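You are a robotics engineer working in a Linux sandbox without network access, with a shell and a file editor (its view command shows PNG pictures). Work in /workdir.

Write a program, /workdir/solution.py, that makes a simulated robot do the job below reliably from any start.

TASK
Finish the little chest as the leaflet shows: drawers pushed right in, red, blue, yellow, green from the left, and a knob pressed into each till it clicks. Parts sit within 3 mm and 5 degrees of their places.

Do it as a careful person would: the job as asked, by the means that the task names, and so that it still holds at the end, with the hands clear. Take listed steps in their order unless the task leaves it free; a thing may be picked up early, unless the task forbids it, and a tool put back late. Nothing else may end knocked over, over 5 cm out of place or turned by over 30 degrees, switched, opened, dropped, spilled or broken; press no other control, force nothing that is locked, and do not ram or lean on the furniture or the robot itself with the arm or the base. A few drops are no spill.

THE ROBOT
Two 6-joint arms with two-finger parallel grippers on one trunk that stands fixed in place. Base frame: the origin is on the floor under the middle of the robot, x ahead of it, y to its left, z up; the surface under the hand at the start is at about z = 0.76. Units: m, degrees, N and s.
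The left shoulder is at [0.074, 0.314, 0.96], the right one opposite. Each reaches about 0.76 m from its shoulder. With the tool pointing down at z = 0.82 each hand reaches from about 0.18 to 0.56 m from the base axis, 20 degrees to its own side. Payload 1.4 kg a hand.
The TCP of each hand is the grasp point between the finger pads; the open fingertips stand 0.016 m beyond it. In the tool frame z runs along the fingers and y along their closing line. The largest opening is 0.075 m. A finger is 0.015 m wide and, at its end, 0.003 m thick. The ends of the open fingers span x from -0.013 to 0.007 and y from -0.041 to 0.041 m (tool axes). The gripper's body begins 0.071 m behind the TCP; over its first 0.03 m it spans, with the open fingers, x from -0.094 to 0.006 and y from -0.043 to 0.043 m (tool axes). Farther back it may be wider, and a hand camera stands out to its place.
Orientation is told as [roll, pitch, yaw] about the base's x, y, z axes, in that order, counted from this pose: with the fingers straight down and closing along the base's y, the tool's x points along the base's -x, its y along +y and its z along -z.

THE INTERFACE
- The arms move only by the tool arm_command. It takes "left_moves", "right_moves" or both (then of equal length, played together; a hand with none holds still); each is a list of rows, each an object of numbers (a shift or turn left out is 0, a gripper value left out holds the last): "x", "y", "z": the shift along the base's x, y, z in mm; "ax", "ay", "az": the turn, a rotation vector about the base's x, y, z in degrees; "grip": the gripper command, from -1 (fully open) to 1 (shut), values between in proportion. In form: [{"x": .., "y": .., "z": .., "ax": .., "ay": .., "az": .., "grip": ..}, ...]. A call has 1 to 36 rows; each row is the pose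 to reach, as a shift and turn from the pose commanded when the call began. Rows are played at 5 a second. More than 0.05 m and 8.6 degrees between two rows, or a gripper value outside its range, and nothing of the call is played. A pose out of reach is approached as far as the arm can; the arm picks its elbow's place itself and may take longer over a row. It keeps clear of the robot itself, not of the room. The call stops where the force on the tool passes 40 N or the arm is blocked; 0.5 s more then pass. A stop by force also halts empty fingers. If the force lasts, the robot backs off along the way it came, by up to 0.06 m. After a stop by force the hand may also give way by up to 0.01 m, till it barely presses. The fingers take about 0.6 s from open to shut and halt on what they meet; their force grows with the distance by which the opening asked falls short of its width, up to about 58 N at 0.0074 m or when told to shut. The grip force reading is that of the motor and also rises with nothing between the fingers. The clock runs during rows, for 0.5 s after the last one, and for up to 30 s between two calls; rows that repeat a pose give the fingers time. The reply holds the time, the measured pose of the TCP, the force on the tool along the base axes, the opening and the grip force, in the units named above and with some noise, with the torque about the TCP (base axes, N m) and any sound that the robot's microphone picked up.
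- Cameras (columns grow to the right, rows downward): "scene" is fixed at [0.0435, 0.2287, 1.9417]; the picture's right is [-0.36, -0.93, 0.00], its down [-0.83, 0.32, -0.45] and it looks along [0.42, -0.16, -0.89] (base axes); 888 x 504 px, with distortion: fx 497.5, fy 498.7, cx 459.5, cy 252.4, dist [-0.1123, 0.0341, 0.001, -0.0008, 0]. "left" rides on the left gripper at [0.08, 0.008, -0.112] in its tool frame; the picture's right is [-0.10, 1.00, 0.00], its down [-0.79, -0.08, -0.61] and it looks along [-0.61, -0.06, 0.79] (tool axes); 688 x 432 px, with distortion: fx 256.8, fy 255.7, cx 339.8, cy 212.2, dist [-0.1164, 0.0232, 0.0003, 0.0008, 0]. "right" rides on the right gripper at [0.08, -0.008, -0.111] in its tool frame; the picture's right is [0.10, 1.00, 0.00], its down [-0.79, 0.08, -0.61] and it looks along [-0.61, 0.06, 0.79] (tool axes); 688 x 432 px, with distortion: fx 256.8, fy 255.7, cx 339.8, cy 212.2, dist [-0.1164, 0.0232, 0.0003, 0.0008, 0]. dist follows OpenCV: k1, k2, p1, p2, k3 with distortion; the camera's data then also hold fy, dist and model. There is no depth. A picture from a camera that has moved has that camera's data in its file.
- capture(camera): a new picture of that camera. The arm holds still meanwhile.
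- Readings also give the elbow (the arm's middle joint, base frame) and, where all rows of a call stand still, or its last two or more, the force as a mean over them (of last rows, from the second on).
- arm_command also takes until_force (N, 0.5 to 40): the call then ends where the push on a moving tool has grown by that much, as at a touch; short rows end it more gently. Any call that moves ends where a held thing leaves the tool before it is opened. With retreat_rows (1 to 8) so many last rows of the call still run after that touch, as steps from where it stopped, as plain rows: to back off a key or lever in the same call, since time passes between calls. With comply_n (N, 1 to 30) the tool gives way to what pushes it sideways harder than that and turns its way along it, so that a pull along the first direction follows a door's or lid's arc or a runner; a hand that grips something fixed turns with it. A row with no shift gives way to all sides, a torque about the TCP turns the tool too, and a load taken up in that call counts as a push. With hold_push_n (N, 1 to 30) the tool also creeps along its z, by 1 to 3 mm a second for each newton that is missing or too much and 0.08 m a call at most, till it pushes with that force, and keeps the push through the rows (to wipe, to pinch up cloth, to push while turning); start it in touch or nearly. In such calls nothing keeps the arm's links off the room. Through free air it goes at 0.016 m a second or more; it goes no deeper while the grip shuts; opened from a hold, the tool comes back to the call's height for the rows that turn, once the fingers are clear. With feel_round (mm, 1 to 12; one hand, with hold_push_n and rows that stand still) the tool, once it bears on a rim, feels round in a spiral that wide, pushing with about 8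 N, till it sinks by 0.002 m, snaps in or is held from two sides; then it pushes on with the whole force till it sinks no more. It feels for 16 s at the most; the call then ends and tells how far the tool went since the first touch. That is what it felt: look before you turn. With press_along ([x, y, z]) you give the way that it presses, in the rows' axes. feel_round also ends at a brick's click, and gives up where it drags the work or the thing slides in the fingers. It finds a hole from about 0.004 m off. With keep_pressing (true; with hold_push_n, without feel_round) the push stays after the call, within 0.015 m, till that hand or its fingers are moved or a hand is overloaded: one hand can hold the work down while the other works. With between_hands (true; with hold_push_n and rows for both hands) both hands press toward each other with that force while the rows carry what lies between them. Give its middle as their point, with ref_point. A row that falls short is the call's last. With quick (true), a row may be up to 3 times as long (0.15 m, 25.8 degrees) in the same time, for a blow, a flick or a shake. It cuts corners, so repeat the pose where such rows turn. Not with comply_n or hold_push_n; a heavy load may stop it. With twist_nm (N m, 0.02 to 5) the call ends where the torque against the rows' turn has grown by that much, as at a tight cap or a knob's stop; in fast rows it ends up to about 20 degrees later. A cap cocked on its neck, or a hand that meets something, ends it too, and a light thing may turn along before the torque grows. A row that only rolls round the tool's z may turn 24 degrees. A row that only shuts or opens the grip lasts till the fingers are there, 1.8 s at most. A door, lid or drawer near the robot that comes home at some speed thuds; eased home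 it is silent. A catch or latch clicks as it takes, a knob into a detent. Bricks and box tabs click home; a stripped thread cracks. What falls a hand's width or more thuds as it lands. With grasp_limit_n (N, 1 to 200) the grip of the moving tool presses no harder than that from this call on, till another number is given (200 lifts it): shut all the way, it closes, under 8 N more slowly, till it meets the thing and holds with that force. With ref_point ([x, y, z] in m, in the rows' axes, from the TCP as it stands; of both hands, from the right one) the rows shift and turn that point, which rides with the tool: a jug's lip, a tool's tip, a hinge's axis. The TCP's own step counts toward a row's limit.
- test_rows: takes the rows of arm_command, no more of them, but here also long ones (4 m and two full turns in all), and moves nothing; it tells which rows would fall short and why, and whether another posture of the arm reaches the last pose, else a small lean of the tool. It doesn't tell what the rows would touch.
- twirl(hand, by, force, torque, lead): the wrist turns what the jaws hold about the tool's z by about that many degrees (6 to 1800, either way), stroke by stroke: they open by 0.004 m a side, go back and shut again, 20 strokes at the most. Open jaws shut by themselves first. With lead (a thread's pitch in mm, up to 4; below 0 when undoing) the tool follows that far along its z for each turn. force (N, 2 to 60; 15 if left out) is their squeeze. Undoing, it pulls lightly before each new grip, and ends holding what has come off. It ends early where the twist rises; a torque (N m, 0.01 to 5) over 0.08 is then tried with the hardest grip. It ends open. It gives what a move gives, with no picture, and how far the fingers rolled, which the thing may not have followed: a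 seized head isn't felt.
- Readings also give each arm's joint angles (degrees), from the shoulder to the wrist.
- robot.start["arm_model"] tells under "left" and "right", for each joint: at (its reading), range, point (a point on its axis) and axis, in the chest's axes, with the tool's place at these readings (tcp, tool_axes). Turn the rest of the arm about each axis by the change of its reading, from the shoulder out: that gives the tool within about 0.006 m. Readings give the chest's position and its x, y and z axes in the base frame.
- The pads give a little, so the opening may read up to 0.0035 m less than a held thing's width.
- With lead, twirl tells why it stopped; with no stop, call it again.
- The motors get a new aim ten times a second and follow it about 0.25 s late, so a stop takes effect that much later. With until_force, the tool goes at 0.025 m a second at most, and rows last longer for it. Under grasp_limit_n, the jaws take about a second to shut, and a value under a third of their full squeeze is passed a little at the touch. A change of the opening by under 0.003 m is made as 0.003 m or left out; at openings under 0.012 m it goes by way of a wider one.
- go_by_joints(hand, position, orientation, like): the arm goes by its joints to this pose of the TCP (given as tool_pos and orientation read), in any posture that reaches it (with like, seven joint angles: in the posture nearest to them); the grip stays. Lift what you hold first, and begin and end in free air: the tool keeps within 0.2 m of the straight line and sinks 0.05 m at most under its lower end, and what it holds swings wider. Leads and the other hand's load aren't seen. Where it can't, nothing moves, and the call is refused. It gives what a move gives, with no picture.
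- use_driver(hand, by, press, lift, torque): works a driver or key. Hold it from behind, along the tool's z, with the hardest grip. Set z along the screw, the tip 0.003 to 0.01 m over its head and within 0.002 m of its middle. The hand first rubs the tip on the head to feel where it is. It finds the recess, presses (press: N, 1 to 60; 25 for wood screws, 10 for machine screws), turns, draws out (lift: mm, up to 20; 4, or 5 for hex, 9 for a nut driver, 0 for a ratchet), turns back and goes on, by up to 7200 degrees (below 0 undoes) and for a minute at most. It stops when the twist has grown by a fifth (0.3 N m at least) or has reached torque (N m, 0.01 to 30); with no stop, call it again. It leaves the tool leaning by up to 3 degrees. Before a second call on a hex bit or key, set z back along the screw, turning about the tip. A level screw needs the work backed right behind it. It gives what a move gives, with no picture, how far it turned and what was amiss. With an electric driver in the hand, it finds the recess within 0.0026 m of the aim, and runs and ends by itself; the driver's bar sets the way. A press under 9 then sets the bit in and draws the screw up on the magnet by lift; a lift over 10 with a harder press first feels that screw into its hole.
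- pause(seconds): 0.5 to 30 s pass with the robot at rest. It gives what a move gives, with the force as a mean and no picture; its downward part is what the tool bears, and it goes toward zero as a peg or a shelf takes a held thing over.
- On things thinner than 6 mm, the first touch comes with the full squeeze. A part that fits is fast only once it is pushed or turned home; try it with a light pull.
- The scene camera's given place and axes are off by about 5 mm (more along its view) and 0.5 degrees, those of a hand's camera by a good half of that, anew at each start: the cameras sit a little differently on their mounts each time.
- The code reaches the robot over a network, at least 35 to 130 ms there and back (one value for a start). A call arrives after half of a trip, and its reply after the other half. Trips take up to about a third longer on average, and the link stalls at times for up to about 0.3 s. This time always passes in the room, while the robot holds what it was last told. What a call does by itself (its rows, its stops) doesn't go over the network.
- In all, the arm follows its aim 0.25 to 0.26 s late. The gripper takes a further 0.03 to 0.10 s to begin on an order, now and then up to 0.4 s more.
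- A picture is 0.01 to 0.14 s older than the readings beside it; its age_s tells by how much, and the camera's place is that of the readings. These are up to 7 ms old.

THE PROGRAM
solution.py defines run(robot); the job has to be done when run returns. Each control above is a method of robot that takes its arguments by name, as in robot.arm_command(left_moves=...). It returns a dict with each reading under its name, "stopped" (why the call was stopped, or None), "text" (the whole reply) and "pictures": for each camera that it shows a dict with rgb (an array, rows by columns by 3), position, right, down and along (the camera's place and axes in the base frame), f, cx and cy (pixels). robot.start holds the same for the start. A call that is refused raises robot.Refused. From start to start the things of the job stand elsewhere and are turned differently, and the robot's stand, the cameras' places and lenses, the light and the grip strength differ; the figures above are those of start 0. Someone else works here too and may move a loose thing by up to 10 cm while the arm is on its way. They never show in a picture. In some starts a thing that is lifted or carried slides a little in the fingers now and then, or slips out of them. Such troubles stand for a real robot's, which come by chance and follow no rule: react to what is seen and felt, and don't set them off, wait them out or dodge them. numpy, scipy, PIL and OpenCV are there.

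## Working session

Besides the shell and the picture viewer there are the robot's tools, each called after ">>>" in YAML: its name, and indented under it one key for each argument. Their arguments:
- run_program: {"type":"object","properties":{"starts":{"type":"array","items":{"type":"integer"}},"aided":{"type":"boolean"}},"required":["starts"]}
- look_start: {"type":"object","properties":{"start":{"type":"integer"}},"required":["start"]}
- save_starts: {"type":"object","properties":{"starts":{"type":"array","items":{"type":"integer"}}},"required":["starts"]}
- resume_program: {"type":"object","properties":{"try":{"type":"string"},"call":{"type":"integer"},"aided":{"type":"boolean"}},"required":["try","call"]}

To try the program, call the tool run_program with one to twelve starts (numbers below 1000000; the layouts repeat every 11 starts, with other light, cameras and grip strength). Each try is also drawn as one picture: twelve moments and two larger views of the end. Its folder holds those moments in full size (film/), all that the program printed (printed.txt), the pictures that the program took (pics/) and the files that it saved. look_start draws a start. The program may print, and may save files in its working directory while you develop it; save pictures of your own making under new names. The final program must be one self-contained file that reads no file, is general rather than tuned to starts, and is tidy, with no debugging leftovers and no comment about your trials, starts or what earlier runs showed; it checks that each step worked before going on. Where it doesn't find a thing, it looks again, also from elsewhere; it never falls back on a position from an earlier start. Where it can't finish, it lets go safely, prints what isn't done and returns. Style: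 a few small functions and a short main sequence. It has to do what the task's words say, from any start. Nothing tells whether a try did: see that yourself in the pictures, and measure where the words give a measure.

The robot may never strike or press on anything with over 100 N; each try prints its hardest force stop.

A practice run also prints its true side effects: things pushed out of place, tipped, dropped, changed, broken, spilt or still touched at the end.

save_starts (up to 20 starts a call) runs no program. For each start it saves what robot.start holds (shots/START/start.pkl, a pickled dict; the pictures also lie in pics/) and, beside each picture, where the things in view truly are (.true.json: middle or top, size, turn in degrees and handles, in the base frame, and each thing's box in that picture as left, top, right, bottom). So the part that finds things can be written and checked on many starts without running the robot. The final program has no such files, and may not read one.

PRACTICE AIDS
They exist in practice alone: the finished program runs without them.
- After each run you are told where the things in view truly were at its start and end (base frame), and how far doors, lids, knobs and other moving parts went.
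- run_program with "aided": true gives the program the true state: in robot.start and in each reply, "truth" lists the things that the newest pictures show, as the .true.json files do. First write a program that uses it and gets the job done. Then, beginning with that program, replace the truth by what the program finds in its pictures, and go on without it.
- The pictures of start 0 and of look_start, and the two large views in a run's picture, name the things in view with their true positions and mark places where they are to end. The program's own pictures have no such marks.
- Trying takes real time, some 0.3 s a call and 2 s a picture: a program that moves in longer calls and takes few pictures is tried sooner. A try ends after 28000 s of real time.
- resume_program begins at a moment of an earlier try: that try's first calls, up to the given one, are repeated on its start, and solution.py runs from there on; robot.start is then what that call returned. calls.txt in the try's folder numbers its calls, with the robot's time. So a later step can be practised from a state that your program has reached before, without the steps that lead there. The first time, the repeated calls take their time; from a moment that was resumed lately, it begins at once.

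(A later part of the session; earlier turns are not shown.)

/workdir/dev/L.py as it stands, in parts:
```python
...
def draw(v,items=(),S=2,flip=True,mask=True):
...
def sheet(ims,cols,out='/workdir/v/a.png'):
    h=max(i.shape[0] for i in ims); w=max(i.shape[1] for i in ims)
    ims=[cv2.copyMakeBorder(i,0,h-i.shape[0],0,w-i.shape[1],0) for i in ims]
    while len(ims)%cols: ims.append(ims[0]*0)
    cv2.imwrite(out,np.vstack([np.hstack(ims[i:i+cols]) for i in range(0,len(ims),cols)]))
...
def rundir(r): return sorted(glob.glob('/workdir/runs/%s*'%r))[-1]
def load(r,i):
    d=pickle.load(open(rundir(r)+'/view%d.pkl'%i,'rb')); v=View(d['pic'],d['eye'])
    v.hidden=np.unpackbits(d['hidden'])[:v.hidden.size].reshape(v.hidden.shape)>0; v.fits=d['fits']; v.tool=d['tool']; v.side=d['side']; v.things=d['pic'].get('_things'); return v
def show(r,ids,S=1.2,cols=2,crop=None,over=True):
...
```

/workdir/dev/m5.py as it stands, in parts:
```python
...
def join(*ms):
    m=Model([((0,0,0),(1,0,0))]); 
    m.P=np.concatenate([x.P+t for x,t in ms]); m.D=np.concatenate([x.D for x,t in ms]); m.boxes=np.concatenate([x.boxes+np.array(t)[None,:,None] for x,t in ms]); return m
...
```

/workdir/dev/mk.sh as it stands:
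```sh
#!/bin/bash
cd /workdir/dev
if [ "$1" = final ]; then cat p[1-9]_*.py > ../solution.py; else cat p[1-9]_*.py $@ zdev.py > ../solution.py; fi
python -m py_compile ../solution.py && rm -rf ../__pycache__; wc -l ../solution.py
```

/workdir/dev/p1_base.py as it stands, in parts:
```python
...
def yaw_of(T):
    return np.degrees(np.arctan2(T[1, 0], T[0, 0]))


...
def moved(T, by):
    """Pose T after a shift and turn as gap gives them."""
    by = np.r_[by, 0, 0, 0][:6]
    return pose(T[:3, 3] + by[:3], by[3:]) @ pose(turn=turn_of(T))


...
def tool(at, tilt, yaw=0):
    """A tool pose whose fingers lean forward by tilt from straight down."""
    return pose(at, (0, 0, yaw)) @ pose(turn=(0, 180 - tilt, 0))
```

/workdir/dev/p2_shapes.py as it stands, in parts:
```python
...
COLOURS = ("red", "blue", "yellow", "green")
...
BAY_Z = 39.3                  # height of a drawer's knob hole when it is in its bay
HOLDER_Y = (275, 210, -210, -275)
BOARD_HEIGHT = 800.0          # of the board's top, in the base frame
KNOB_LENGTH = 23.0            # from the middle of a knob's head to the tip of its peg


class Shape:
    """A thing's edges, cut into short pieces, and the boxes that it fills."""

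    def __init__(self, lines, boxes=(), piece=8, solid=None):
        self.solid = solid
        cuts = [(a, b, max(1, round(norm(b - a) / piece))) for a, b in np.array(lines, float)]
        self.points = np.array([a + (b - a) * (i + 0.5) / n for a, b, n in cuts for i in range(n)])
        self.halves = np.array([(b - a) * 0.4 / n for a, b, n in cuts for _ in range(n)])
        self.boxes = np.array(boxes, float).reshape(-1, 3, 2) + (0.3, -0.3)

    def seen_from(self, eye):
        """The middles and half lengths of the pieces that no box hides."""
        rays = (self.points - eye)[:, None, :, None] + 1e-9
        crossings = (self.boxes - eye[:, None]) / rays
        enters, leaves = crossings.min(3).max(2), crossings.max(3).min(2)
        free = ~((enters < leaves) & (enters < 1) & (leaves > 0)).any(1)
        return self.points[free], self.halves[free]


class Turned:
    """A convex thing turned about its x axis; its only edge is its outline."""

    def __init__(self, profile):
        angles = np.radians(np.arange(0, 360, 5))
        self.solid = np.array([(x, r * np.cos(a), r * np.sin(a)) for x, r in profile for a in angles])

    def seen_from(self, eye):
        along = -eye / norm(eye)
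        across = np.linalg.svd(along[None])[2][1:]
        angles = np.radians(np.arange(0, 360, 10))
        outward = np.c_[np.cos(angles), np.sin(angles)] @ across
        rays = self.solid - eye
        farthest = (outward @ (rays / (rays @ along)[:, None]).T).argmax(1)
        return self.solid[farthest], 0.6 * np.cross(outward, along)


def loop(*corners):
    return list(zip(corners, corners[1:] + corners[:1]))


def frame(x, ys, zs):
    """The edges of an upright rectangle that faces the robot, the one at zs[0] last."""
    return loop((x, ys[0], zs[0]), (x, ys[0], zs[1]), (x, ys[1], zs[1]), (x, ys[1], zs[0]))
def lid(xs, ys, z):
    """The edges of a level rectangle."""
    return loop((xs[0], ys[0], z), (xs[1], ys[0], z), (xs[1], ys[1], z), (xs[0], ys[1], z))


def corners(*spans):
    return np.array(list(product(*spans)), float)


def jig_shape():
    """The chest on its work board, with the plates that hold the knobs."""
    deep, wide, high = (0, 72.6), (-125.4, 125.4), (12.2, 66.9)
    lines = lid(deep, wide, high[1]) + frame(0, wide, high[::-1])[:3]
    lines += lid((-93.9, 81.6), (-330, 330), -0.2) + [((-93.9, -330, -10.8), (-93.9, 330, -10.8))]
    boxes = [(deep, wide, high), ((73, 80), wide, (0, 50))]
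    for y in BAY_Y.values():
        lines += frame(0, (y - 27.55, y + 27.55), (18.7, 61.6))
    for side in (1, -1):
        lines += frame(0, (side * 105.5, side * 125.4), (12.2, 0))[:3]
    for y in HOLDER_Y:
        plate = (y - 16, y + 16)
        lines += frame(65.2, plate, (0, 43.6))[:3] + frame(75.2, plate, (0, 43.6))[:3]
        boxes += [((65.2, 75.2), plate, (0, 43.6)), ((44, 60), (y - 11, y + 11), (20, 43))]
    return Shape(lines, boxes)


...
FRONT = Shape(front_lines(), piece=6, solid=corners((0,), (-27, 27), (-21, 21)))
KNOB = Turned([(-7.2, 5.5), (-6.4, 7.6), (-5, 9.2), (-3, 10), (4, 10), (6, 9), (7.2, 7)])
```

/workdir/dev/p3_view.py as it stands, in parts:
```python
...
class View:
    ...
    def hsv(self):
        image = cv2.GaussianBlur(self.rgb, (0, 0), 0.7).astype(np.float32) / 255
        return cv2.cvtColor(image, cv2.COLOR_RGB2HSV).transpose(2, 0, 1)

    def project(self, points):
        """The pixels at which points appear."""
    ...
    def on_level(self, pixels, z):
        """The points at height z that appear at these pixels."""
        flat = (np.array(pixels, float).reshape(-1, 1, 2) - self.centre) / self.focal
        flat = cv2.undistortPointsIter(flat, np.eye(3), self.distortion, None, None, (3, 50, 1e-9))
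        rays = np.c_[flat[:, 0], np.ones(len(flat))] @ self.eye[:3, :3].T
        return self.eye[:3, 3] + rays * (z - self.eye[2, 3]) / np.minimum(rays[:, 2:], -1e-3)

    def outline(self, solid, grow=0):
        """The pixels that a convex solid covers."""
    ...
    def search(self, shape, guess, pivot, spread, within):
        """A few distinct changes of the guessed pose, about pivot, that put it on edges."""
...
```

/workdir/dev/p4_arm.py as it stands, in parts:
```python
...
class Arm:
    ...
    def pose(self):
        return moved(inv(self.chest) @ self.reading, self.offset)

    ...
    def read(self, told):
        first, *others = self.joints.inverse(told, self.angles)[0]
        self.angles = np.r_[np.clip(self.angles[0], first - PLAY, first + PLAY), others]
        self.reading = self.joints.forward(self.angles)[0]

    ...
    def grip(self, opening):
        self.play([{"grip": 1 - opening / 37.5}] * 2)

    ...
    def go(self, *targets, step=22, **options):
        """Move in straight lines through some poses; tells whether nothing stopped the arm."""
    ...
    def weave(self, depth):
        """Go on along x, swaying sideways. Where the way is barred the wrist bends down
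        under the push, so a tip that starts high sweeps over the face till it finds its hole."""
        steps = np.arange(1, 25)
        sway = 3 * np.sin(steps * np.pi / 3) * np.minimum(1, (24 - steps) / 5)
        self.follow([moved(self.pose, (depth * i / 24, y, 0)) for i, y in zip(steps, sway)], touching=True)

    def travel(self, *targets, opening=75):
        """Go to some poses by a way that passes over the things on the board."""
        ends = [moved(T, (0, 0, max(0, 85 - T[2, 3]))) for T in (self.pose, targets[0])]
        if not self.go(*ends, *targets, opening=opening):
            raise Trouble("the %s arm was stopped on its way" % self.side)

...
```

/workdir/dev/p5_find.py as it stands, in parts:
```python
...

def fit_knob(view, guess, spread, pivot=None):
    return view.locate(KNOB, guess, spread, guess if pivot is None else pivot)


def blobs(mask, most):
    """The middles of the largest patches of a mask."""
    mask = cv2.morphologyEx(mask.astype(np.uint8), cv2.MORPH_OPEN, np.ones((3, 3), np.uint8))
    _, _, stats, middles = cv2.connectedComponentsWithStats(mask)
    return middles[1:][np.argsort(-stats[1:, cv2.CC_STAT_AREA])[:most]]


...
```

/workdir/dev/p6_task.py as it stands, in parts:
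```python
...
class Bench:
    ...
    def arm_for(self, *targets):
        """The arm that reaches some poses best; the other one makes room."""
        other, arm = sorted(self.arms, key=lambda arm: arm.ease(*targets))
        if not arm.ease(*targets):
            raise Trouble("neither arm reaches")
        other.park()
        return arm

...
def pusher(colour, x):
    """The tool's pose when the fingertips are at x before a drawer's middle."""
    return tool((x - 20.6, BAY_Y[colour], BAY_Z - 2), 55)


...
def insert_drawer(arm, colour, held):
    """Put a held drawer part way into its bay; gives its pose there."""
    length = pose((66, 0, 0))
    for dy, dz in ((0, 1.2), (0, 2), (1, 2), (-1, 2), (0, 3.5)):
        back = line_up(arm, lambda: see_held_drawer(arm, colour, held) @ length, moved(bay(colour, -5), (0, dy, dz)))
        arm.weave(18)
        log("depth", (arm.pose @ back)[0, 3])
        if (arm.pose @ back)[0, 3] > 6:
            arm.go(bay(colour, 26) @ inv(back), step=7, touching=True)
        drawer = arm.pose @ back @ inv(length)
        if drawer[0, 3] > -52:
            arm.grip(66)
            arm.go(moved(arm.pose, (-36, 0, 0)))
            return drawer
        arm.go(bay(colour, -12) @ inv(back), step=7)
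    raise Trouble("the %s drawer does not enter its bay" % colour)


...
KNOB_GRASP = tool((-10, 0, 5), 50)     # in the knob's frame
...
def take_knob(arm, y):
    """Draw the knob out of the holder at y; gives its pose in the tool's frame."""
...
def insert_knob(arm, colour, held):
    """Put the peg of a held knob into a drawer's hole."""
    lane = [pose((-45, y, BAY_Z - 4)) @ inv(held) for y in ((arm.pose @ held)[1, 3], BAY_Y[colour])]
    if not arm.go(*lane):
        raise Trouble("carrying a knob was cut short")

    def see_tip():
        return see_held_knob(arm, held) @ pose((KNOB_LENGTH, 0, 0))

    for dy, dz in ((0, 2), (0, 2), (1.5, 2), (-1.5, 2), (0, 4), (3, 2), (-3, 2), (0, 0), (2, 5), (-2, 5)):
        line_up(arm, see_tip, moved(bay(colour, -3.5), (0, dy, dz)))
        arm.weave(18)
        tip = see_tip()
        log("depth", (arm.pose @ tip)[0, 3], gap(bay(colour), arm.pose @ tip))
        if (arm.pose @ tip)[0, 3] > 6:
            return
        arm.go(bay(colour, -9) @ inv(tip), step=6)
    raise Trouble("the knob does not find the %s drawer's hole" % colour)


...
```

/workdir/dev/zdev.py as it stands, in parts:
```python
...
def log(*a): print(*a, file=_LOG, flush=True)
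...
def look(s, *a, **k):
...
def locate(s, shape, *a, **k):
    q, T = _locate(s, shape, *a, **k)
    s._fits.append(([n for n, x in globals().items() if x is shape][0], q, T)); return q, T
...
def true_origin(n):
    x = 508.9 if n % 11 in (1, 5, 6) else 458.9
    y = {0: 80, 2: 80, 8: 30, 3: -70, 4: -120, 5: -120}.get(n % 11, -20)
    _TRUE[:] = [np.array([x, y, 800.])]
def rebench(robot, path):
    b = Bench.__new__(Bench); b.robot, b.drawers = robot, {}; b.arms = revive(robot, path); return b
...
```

View /workdir/v/a.png

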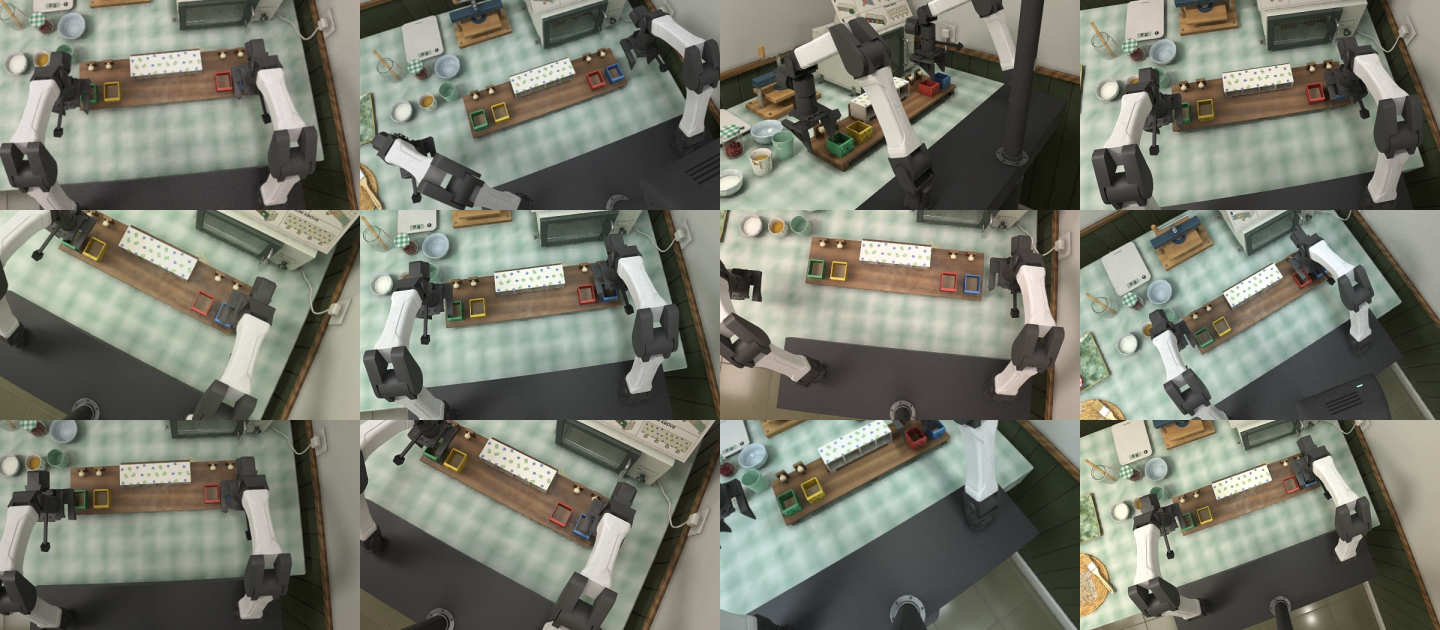

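```bash
cd /workdir/dev; python - <<'E'
s=open('p6_task.py').read()
s=s.replace("pose((-45, y, BAY_Z - 4))","pose((-56, y, BAY_Z - 4))")
s=s.replace("((0, 1.2), (0, 2), (1, 2), (-1, 2), (0, 3.5))","((0, 2.2), (0, 2.2), (1, 2.2), (-1, 2.2), (0, 4))").replace("arm.weave(18)\n        log(\"depth\", (arm.pose @ back)","arm.weave(21)\n        log(\"depth\", (arm.pose @ back)")
s=s.replace("((0, 2), (0, 2), (1.5, 2), (-1.5, 2), (0, 4), (3, 2), (-3, 2), (0, 0), (2, 5), (-2, 5))","((0, 2.7), (0, 2.7), (0, 5), (1.5, 2.7), (-1.5, 2.7), (0, 0), (3, 4), (-3, 4))")
open('p6_task.py','w').write(s)
s=open('zdev.py').read()
s=s.replace("def rebench(robot, path):","""def start_number():
    import os
    return int(_re.search(r'start(\\d+)', os.getcwd()).group(1))
def rebench(robot, path):""")
open('zdev.py','w').write(s)
E
cat > x3.py <<'E'


def run(robot):
    n = start_number(); true_origin(n); rng = np.random.default_rng(n)
    bench = rebench(robot, '/workdir/runs/016_start%d/start.pkl' % n)
    for arm in bench.arms:
        if abs(arm.pose[1, 3]) < 200: arm.look(); arm.look()
    for colour, y, spot in zip(COLOURS, (210, 275, -275, -210), ((-56, 30), (-56, 150), (-120, -180), (-30, -80))):
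        arm = bench.arm_for(tool((40, y, 36), 50), pusher(colour, 0))
        held = take_knob(arm, y)
        turn = pose(turn=(0, rng.uniform(-35, 0), rng.uniform(-35, 35)))
        arm.go(pose((-56, y, 36)) @ inv(held), pose((-56, spot[1] - 30 * np.sign(spot[1]), 40)) @ inv(held) @ np.eye(4))
        goal = pose((spot[0], spot[1], 40)) @ pose(turn=(0, rng.uniform(0, 30), rng.uniform(-35, 35))) @ inv(held)
        arm.go(goal, opening=40 if colour in ('red', 'yellow') else None); arm.grip(40)
        seat = pose((51.3, y, 31.6)); grasp = seat @ KNOB_GRASP
        arm.travel(moved(grasp, (-110, 0, 50)), moved(grasp, (-24, 0, 0)), opening=36)
        log('EMPTY', fit_knob(arm.look(), seat, (1, 1.5, 1, 0.1, 0.1, 0.1))[0])
    for y in (-200, 0, 200):
        for outlook in (tool((-110, y, 110), 35), tool((-130, y, 130), 5), tool((-200, y, 130), -5)):
            arm = bench.arm_for(outlook); arm.travel(outlook)
            try: arm.look(); log('SURVEY')
            except Trouble as e: log(e)
E
./mk.sh x3.py
```

```text
974 ../solution.py
```

>>> resume_program:
  try: "016_start8"
  call: 97
  aided: true

```text
start 8: the program ran to its end; ended at 372 s after 82 calls; force stops 0; side effects: none; picture: runs/017_start8/film.png
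truly, at the start (base frame, m): red drawer middle [0.418, -0.17, 0.821], turned -90.0 degrees; blue drawer middle [0.418, -0.255, 0.821], turned -90.0 degrees; yellow drawer middle [0.418, 0.23, 0.821], turned -90.0 degrees; green drawer middle [0.418, 0.315, 0.821], turned -90.0 degrees; drawer knob middle [0.518, 0.305, 0.832], turned -90.0 degrees; drawer knob middle [0.518, 0.24, 0.832], turned -90.0 degrees; drawer knob middle [0.518, -0.18, 0.832], turned -90.0 degrees; drawer knob middle [0.518, -0.245, 0.832], turned -90.0 degrees; mixing cup middle [0.582, 0.408, 0.795], turned -90.0 degrees; drying box knob middle [0.644, -0.354, 0.84], turned to -35.0 degrees (shut -35.0, open 35.0); paint cup middle [0.57, 0.5, 0.79], turned -90.0 degrees; drying box door middle [0.651, -0.176, 0.887], turned to 0.0 degrees (shut 0.0, open 110.0); chest work board middle [0.455, 0.03, 0.805], turned -90.0 degrees; small chest middle [0.495, 0.03, 0.834], turned -90.0 degrees; drying box plug middle [0.57, -0.548, 0.92], turned -180.0 degrees; drying box cord middle [0.622, -0.49, 0.791]
truly, at the end (base frame, m): red drawer middle [0.493, 0.123, 0.839], turned -90.0 degrees; blue drawer middle [0.493, 0.061, 0.839], turned -90.0 degrees; yellow drawer middle [0.493, 0.0, 0.839], turned -90.0 degrees; green drawer middle [0.493, -0.061, 0.839], turned -90.0 degrees; drawer knob middle [0.414, 0.181, 0.808], turned -108.0 degrees; drawer knob middle [0.434, 0.064, 0.808], turned 95.0 degrees; drawer knob middle [0.389, -0.048, 0.81], turned -87.0 degrees; drawer knob middle [0.412, -0.115, 0.808], turned -95.0 degrees; drying box plug middle [0.57, -0.548, 0.92], turned -180.0 degrees; drying box cord middle [0.622, -0.49, 0.791]; drying box knob middle [0.644, -0.354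, 0.84], turned to -35.0 degrees (shut -35.0, open 35.0); chest work board middle [0.455, 0.03, 0.805], turned -90.0 degrees; small chest middle [0.496, 0.03, 0.834], turned -90.0 degrees; drying box door middle [0.651, -0.176, 0.887], turned to 0.0 degrees (shut 0.0, open 110.0); mixing cup middle [0.582, 0.408, 0.795], turned -90.0 degrees; paint cup middle [0.57, 0.5, 0.79], turned -90.0 degrees
truly, parts that move: drying box knob turns from -35 (shut) to 35 (open) degrees: -35 at the start, -35 to -35 on the way, -35 at the end; drying box door turns from 0 (shut) to 110 (open) degrees: 0 at the start, 0 to 0 on the way, 0 at the end
```

```bash
cd /workdir; grep "EMPTY\|lost" runs/017_start8/log.txt; grep -B3 SURVEY runs/017_start8/log.txt | grep view | cut -c1-100; python - <<'E'
exec(open('/workdir/dev/L.py').read())
import re
L=open(rundir('017')+'/log.txt').read()
ids=[int(x) for x in re.findall(r' view(\d+) ',L)][-9:]
show('017',ids,S=.75,cols=3,over=False)
print([ (t['centre'],t['yaw']+90,t['tilt']) for t in load('017',ids[4]).things if t['name']=='drawer knob'])
E
```

```text
EMPTY 0.13604833294855806
EMPTY 0.17219289353663797
EMPTY 0.1292248993861635
EMPTY 0.12040116338844228
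  #64 view26 r q0.80 [-107.7 -195.1  109.8 |  1.2 -35.4  -0.2] moved by [ 2.4  2.9 -1.8  0.6 -0.3  0
  #66 view27 r q0.83 [-125.2 -203.0  122.2 |  0.2  -4.8   0.6] moved by [ 4.4 -1.3 -6.6  0.5 -0.   0
  #68 view28 r q0.83 [-199.3 -200.1  129.8 |  0.6   4.9   0.3] moved by [ 1.  -0.3 -1.9  0.6 -0.2  0
  #71 view29 l q0.93 [-106.7    1.4  112.8 |  1.2 -36.6  -2.0] moved by [ 4.2  0.3  2.6  0.6 -1.7 -1
  #73 view30 l q0.91 [-128.1    1.2  128.2 | -0.5  -4.9  -0.8] moved by [ 2.   0.1 -1.1 -0.7 -0.1 -0
  #75 view31 l q0.94 [-200.6    0.9  128.4 | -0.2   4.4  -0.5] moved by [ 0.7  0.2 -1.4 -0.4 -0.7 -0
  #77 view32 l q0.91 [-112.6  198.7  114.4 |  0.4 -33.1   1.1] moved by [-4.2 -1.4  3.3  0.9  2.1  1
  #79 view33 l q0.90 [-128.4  199.4  128.8 | -1.5  -4.7  -1.1] moved by [ 2.4  1.3 -0.3 -0.7 -0.1 -1
  #81 view34 l q0.94 [-199.1  198.3  130.7 | -0.1   4.1  -0.6] moved by [ 1.8 -1.1 -1.4 -0.2 -0.8 -0
[([0.414, 0.181, 0.808], -18.0, 68), ([0.434, 0.064, 0.808], 185.0, 68), ([0.389, -0.048, 0.81], 3.0, 90), ([0.412, -0.115, 0.808], -5.0, 68)]
```

View /workdir/v/a.png

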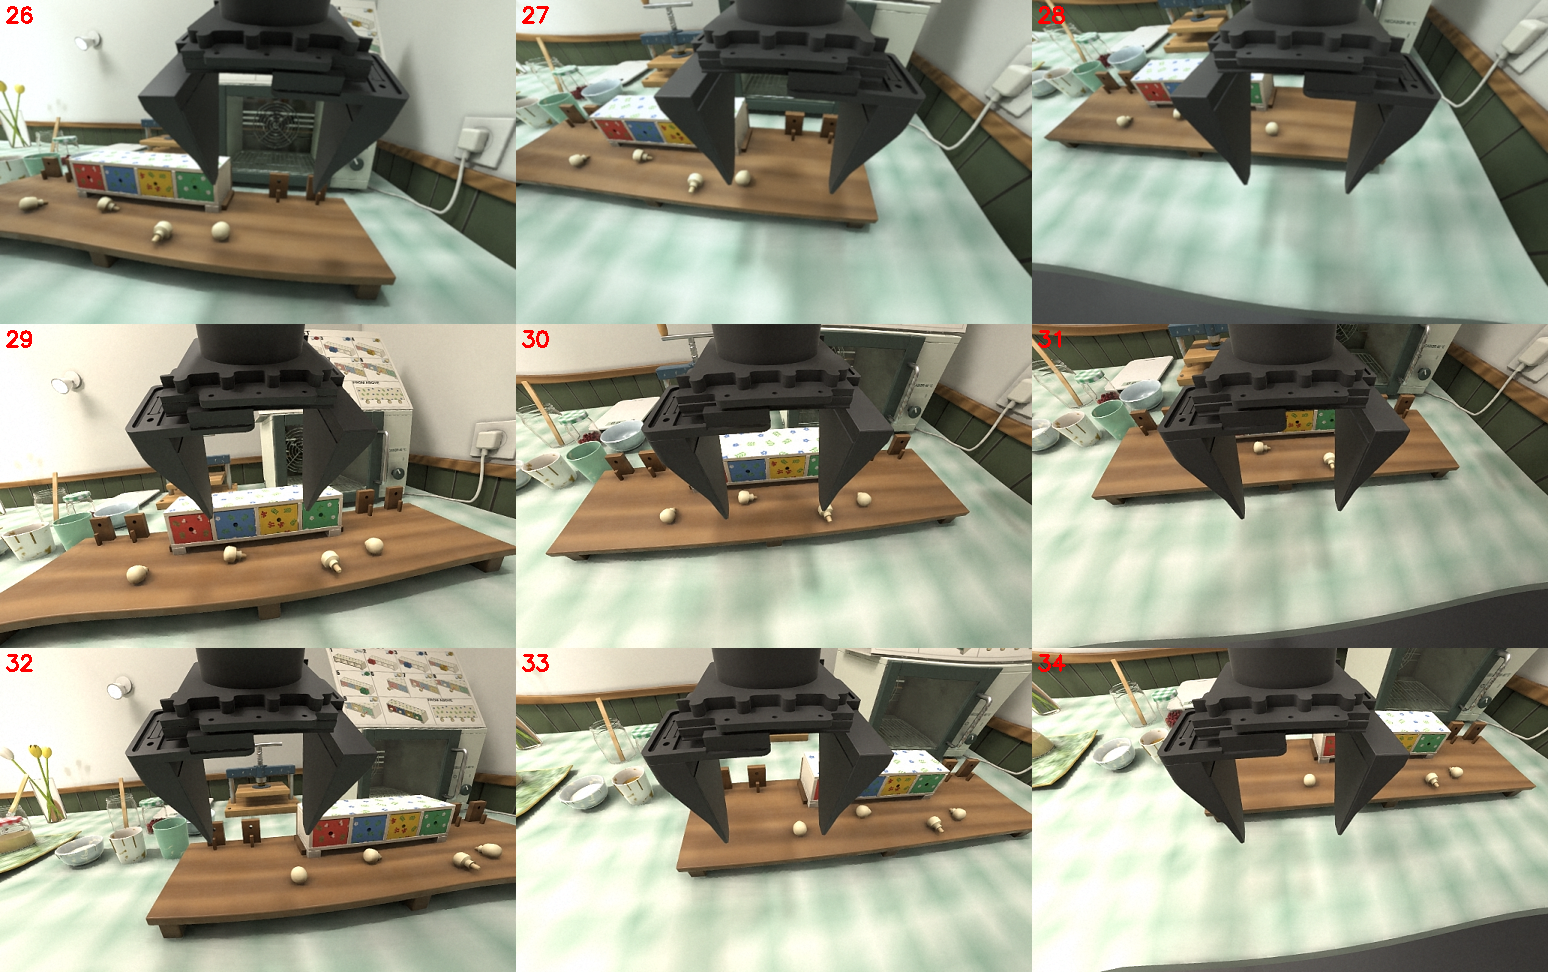

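```bash
cd /workdir; python - <<'E'
exec(open('/workdir/dev/L.py').read())
ims=[]
for i,c in ((29,(-25,34,9)),(29,(-70,-78,9)),(26,(-25,34,9)),(27,(-70,-78,9)),(32,(-70,-78,9)),(26,(-45,151,9)),(30,(-47,-145,9)),(33,(-45,151,9))):
    v=load('017',i); u,w=v.project(np.array(c,float)).round().astype(int)
    im=cv2.copyMakeBorder(v.rgb[...,::-1],40,40,40,40,0)[w+12:w+68,u+12:u+68]
    ims.append(cv2.resize(im,None,fx=5,fy=5,interpolation=cv2.INTER_CUBIC)[::-1,::-1].copy())
sheet(ims,4)
for i in (26,27,29,30,33):
    v=load('017',i); out=''
    for c in ((-49,151,10),(-25,42,10),(-62,-78,10),(-54,-145,10),(-60,-20,0),(-160,0,-40),(-160,-100,-40)):
        u,w=v.project(np.array(c,float)).round().astype(int)
        if 0<u<688 and 0<w<432 and not v.hidden[w,u]: out+=' (%3.0f %.2f %.2f)'%tuple(v.hsv[:,w,u])
        else: out+='        -      '
    print(i,out)
E
```

```text
26  ( 47 0.30 0.48) ( 49 0.23 0.71) ( 46 0.30 0.57) ( 50 0.24 0.69) ( 32 0.42 0.56)        -              -      
27  ( 47 0.28 0.57) ( 51 0.20 0.84) ( 55 0.18 0.84) ( 50 0.24 0.73) ( 33 0.39 0.61) (143 0.09 0.90) (146 0.10 0.94)
29  ( 39 0.33 0.80) ( 44 0.28 0.95) ( 41 0.32 0.82) ( 40 0.30 0.85) ( 28 0.50 0.65)        -              -      
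30  ( 40 0.30 0.85) ( 46 0.24 0.99)        -       ( 41 0.30 0.83) ( 30 0.53 0.47) ( 83 0.12 0.81) ( 88 0.10 0.93)
33  ( 44 0.27 0.98) ( 40 0.31 0.86) ( 41 0.31 0.85) ( 39 0.30 0.87) ( 29 0.48 0.51) ( 85 0.11 0.87) ( 93 0.11 0.84)
```

View /workdir/v/a.png

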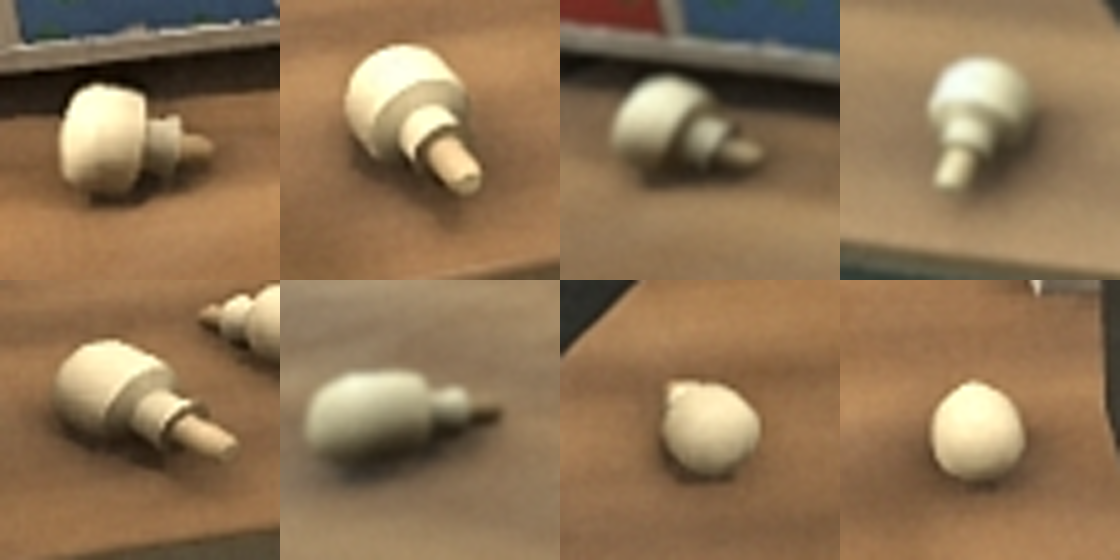

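```bash
cd /workdir/dev; python - <<'E'
s=open('p2_shapes.py').read()
a=s.index("class Turned"); b=s.index("def loop")
s=s[:a]+'''class Turned:
    """A thing of convex parts that are turned about its x axis; its only edge is its outline."""

    def __init__(self, *profiles):
        angles = np.radians(np.arange(0, 360, 5))
        self.parts = [np.array([(x, r * np.cos(a), r * np.sin(a)) for x, r in profile for a in angles])
                      for profile in profiles]
        self.solid = np.concatenate(self.parts)

    def seen_from(self, eye):
        along = -eye / norm(eye)
        angles = np.radians(np.arange(0, 360, 10))
        outward = np.c_[np.cos(angles), np.sin(angles)] @ np.linalg.svd(along[None])[2][1:]

        def reach(points):
            return outward @ (points - eye).T / ((points - eye) @ along)

        rims = np.concatenate([part[reach(part).argmax(1)] for part in self.parts])
        free = np.all([(reach(rims).T > reach(part).max(1) - 1e-9).any(1) for part in self.parts], 0)
        return rims[free], np.tile(0.6 * np.cross(outward, along), (len(self.parts), 1))[free]


'''+s[b:]
s=s.replace('''KNOB = Turned([(-7.2, 5.5), (-6.4, 7.6), (-5, 9.2), (-3, 10), (4, 10), (6, 9), (7.2, 7)])
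''','''HEAD_PROFILE = [(-7.2, 5.5), (-6.4, 7.6), (-5, 9.2), (-3, 10), (4, 10), (6, 9), (7.2, 7)]
HEAD, KNOB = Turned(HEAD_PROFILE), Turned(HEAD_PROFILE, [(9, 4.6), (13, 5.4), (14.6, 5.4)])
''')
s=s.replace('''KNOB_LENGTH =''','''TABLE_Z = -40.0
KNOB_LENGTH =''')
s=s.replace('''

class Shape:''','''
# Boxes, as their spans along x, y and z.
BOARD = (-93.9, 81.6), (-330, 330), (-10.8, 0)
CHEST = (0, 72.6), (-125.4, 125.4), (12.2, 66.9)
KNOB_ROW = (-24, 0), (-103, 103), (28, 50)
HOLDERS = [((42, 76), (y - 16, y + 16), (0, 44)) for y in HOLDER_Y]


class Shape:''',1)
s=s.replace("deep, wide, high = (0, 72.6), (-125.4, 125.4), (12.2, 66.9)","deep, wide, high = CHEST")
s=s.replace("lid((-93.9, 81.6), (-330, 330), -0.2) + [((-93.9, -330, -10.8), (-93.9, 330, -10.8))]","lid(*BOARD[:2], -0.2) + [[(BOARD[0][0], y, BOARD[2][0]) for y in BOARD[1]]]")
s=s.replace("boxes = [(deep, wide, high), ((73","boxes = [CHEST, ((73")
open('p2_shapes.py','w').write(s)
s=open('p5_find.py').read()
s=s.replace('''def fit_knob(view, guess, spread, pivot=None):
    return view.locate(KNOB, guess, spread, guess if pivot is None else pivot)
''','''def fit_head(view, guess, spread):
    """How well a knob's head fits near a guessed pose, and its pose."""
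    return view.locate(HEAD, guess, (*spread, 0.1, 0.1, 0.1), guess)
''')
s+='''

def cream(view):
    """The pixels of the knobs' colour, which is yellower and paler than the board's."""
    hues, saturation, _ = view.hsv
    board = view.outline(corners(*BOARD)) & ~view.hidden
    yellower, paler = hues - np.median(hues[board]), saturation / np.median(saturation[board])
    return (yellower > 5) & (yellower < 32) & (paler > 0.3) & (paler < 0.85)


def find_loose_knob(view):
    """The pose of a knob that lies on the board or the table, or None."""
    view.hidden = np.any([view.hidden] + [view.outline(corners(*box), 1) for box in [CHEST, KNOB_ROW] + HOLDERS], 0)
    paint, fits = cream(view) & ~view.hidden, [(0.3, None)]
    for middle, floor in product(blobs(paint, 4), (0, TABLE_Z)):
        x, y, z = view.on_level(middle, floor + 10)[0]
        on_board = -97 < x and abs(y) < 333
        if -330 < x < 80 and abs(y) < 400 and (floor or on_board):
            for pitch, yaw in [(-90, 0), *product((0, 22), range(-180, 180, 45))]:
                guess = pose((x, y, z - 3 * (pitch < 0)), (0, 0, yaw)) @ pose(turn=(0, pitch, 0))
                fits.append(view.locate(KNOB, guess, (2.5, 2.5, 0.4, 0.1, 0.1, 12), pose((x, y, z)), paint))
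    view.all = fits
    return max(fits, key=itemgetter(0))[1]
'''
open('p5_find.py','w').write(s)
E
cat > a6.py <<'E'
exec(open('/workdir/dev/L.py').read())
ims=[]
for i in range(26,35):
    v=load('017',i); t=time.time(); find_loose_knob(v); t=time.time()-t
    fits=sorted(v.all[1:],key=lambda f:-f[0]); groups=[]
    for q,T in fits:
        g=[g for g in groups if norm(v.project(g[0][1][:3,3])-v.project(T[:3,3]))<12]
        if g: g[0].append((q,T))
        else: groups.append([(q,T)])
    d=lambda q,T:'%.2f(%4.0f %4.0f %3.0f y%4.0f p%3.0f)'%(q,*T[:3,3],yaw_of(T),-np.degrees(np.arcsin(T[2,0])))
    print(i,'%.1fs'%t,' '.join(d(*g[0]) for g in sorted(groups,key=lambda g:-g[0][1][1,3])))
    if i in (27,30):
        im=draw(v,[(KNOB,g[0][1]) for g in groups],2); m=cv2.resize((cream(v)&~v.hidden).astype(np.uint8),im.shape[1::-1])[::-1,::-1]>0; im[m]=im[m]*.6+(100,0,0); ims.append(im[250:650])
sheet(ims,1)
E
python a6.py
```

```text
26 30.1s 0.11( -75   24 -30 y -40 p 22) 0.68(  -9  -38 -30 y  90 p 22) 0.77( -50 -143  10 y  -3 p 22) 0.35( -83 -307 -30 y -92 p -0)
27 36.1s 0.77( -16  228 -30 y  97 p 22) 0.34( -82    2 -30 y -90 p 22) 0.63( -35  -50 -30 y   3 p 22) 0.76( -51 -144  10 y   3 p 22)
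28 21.8s 0.78(  -6  221 -30 y 126 p 22) 0.82( -51 -144  10 y  -2 p 22)
29 5.1s 0.14( -74  217 -30 y -48 p 22)
30 4.0s 0.19( -90  238 -30 y -61 p  0) 0.14( -77  235 -30 y 127 p -0)
31 5.6s 0.12( -82  218 -30 y  97 p  0)
32 5.6s 0.19( -74 -108 -30 y  50 p 22)
33 0.0s 
34 6.3s 0.16( -85  -79 -30 y  34 p -0)
```

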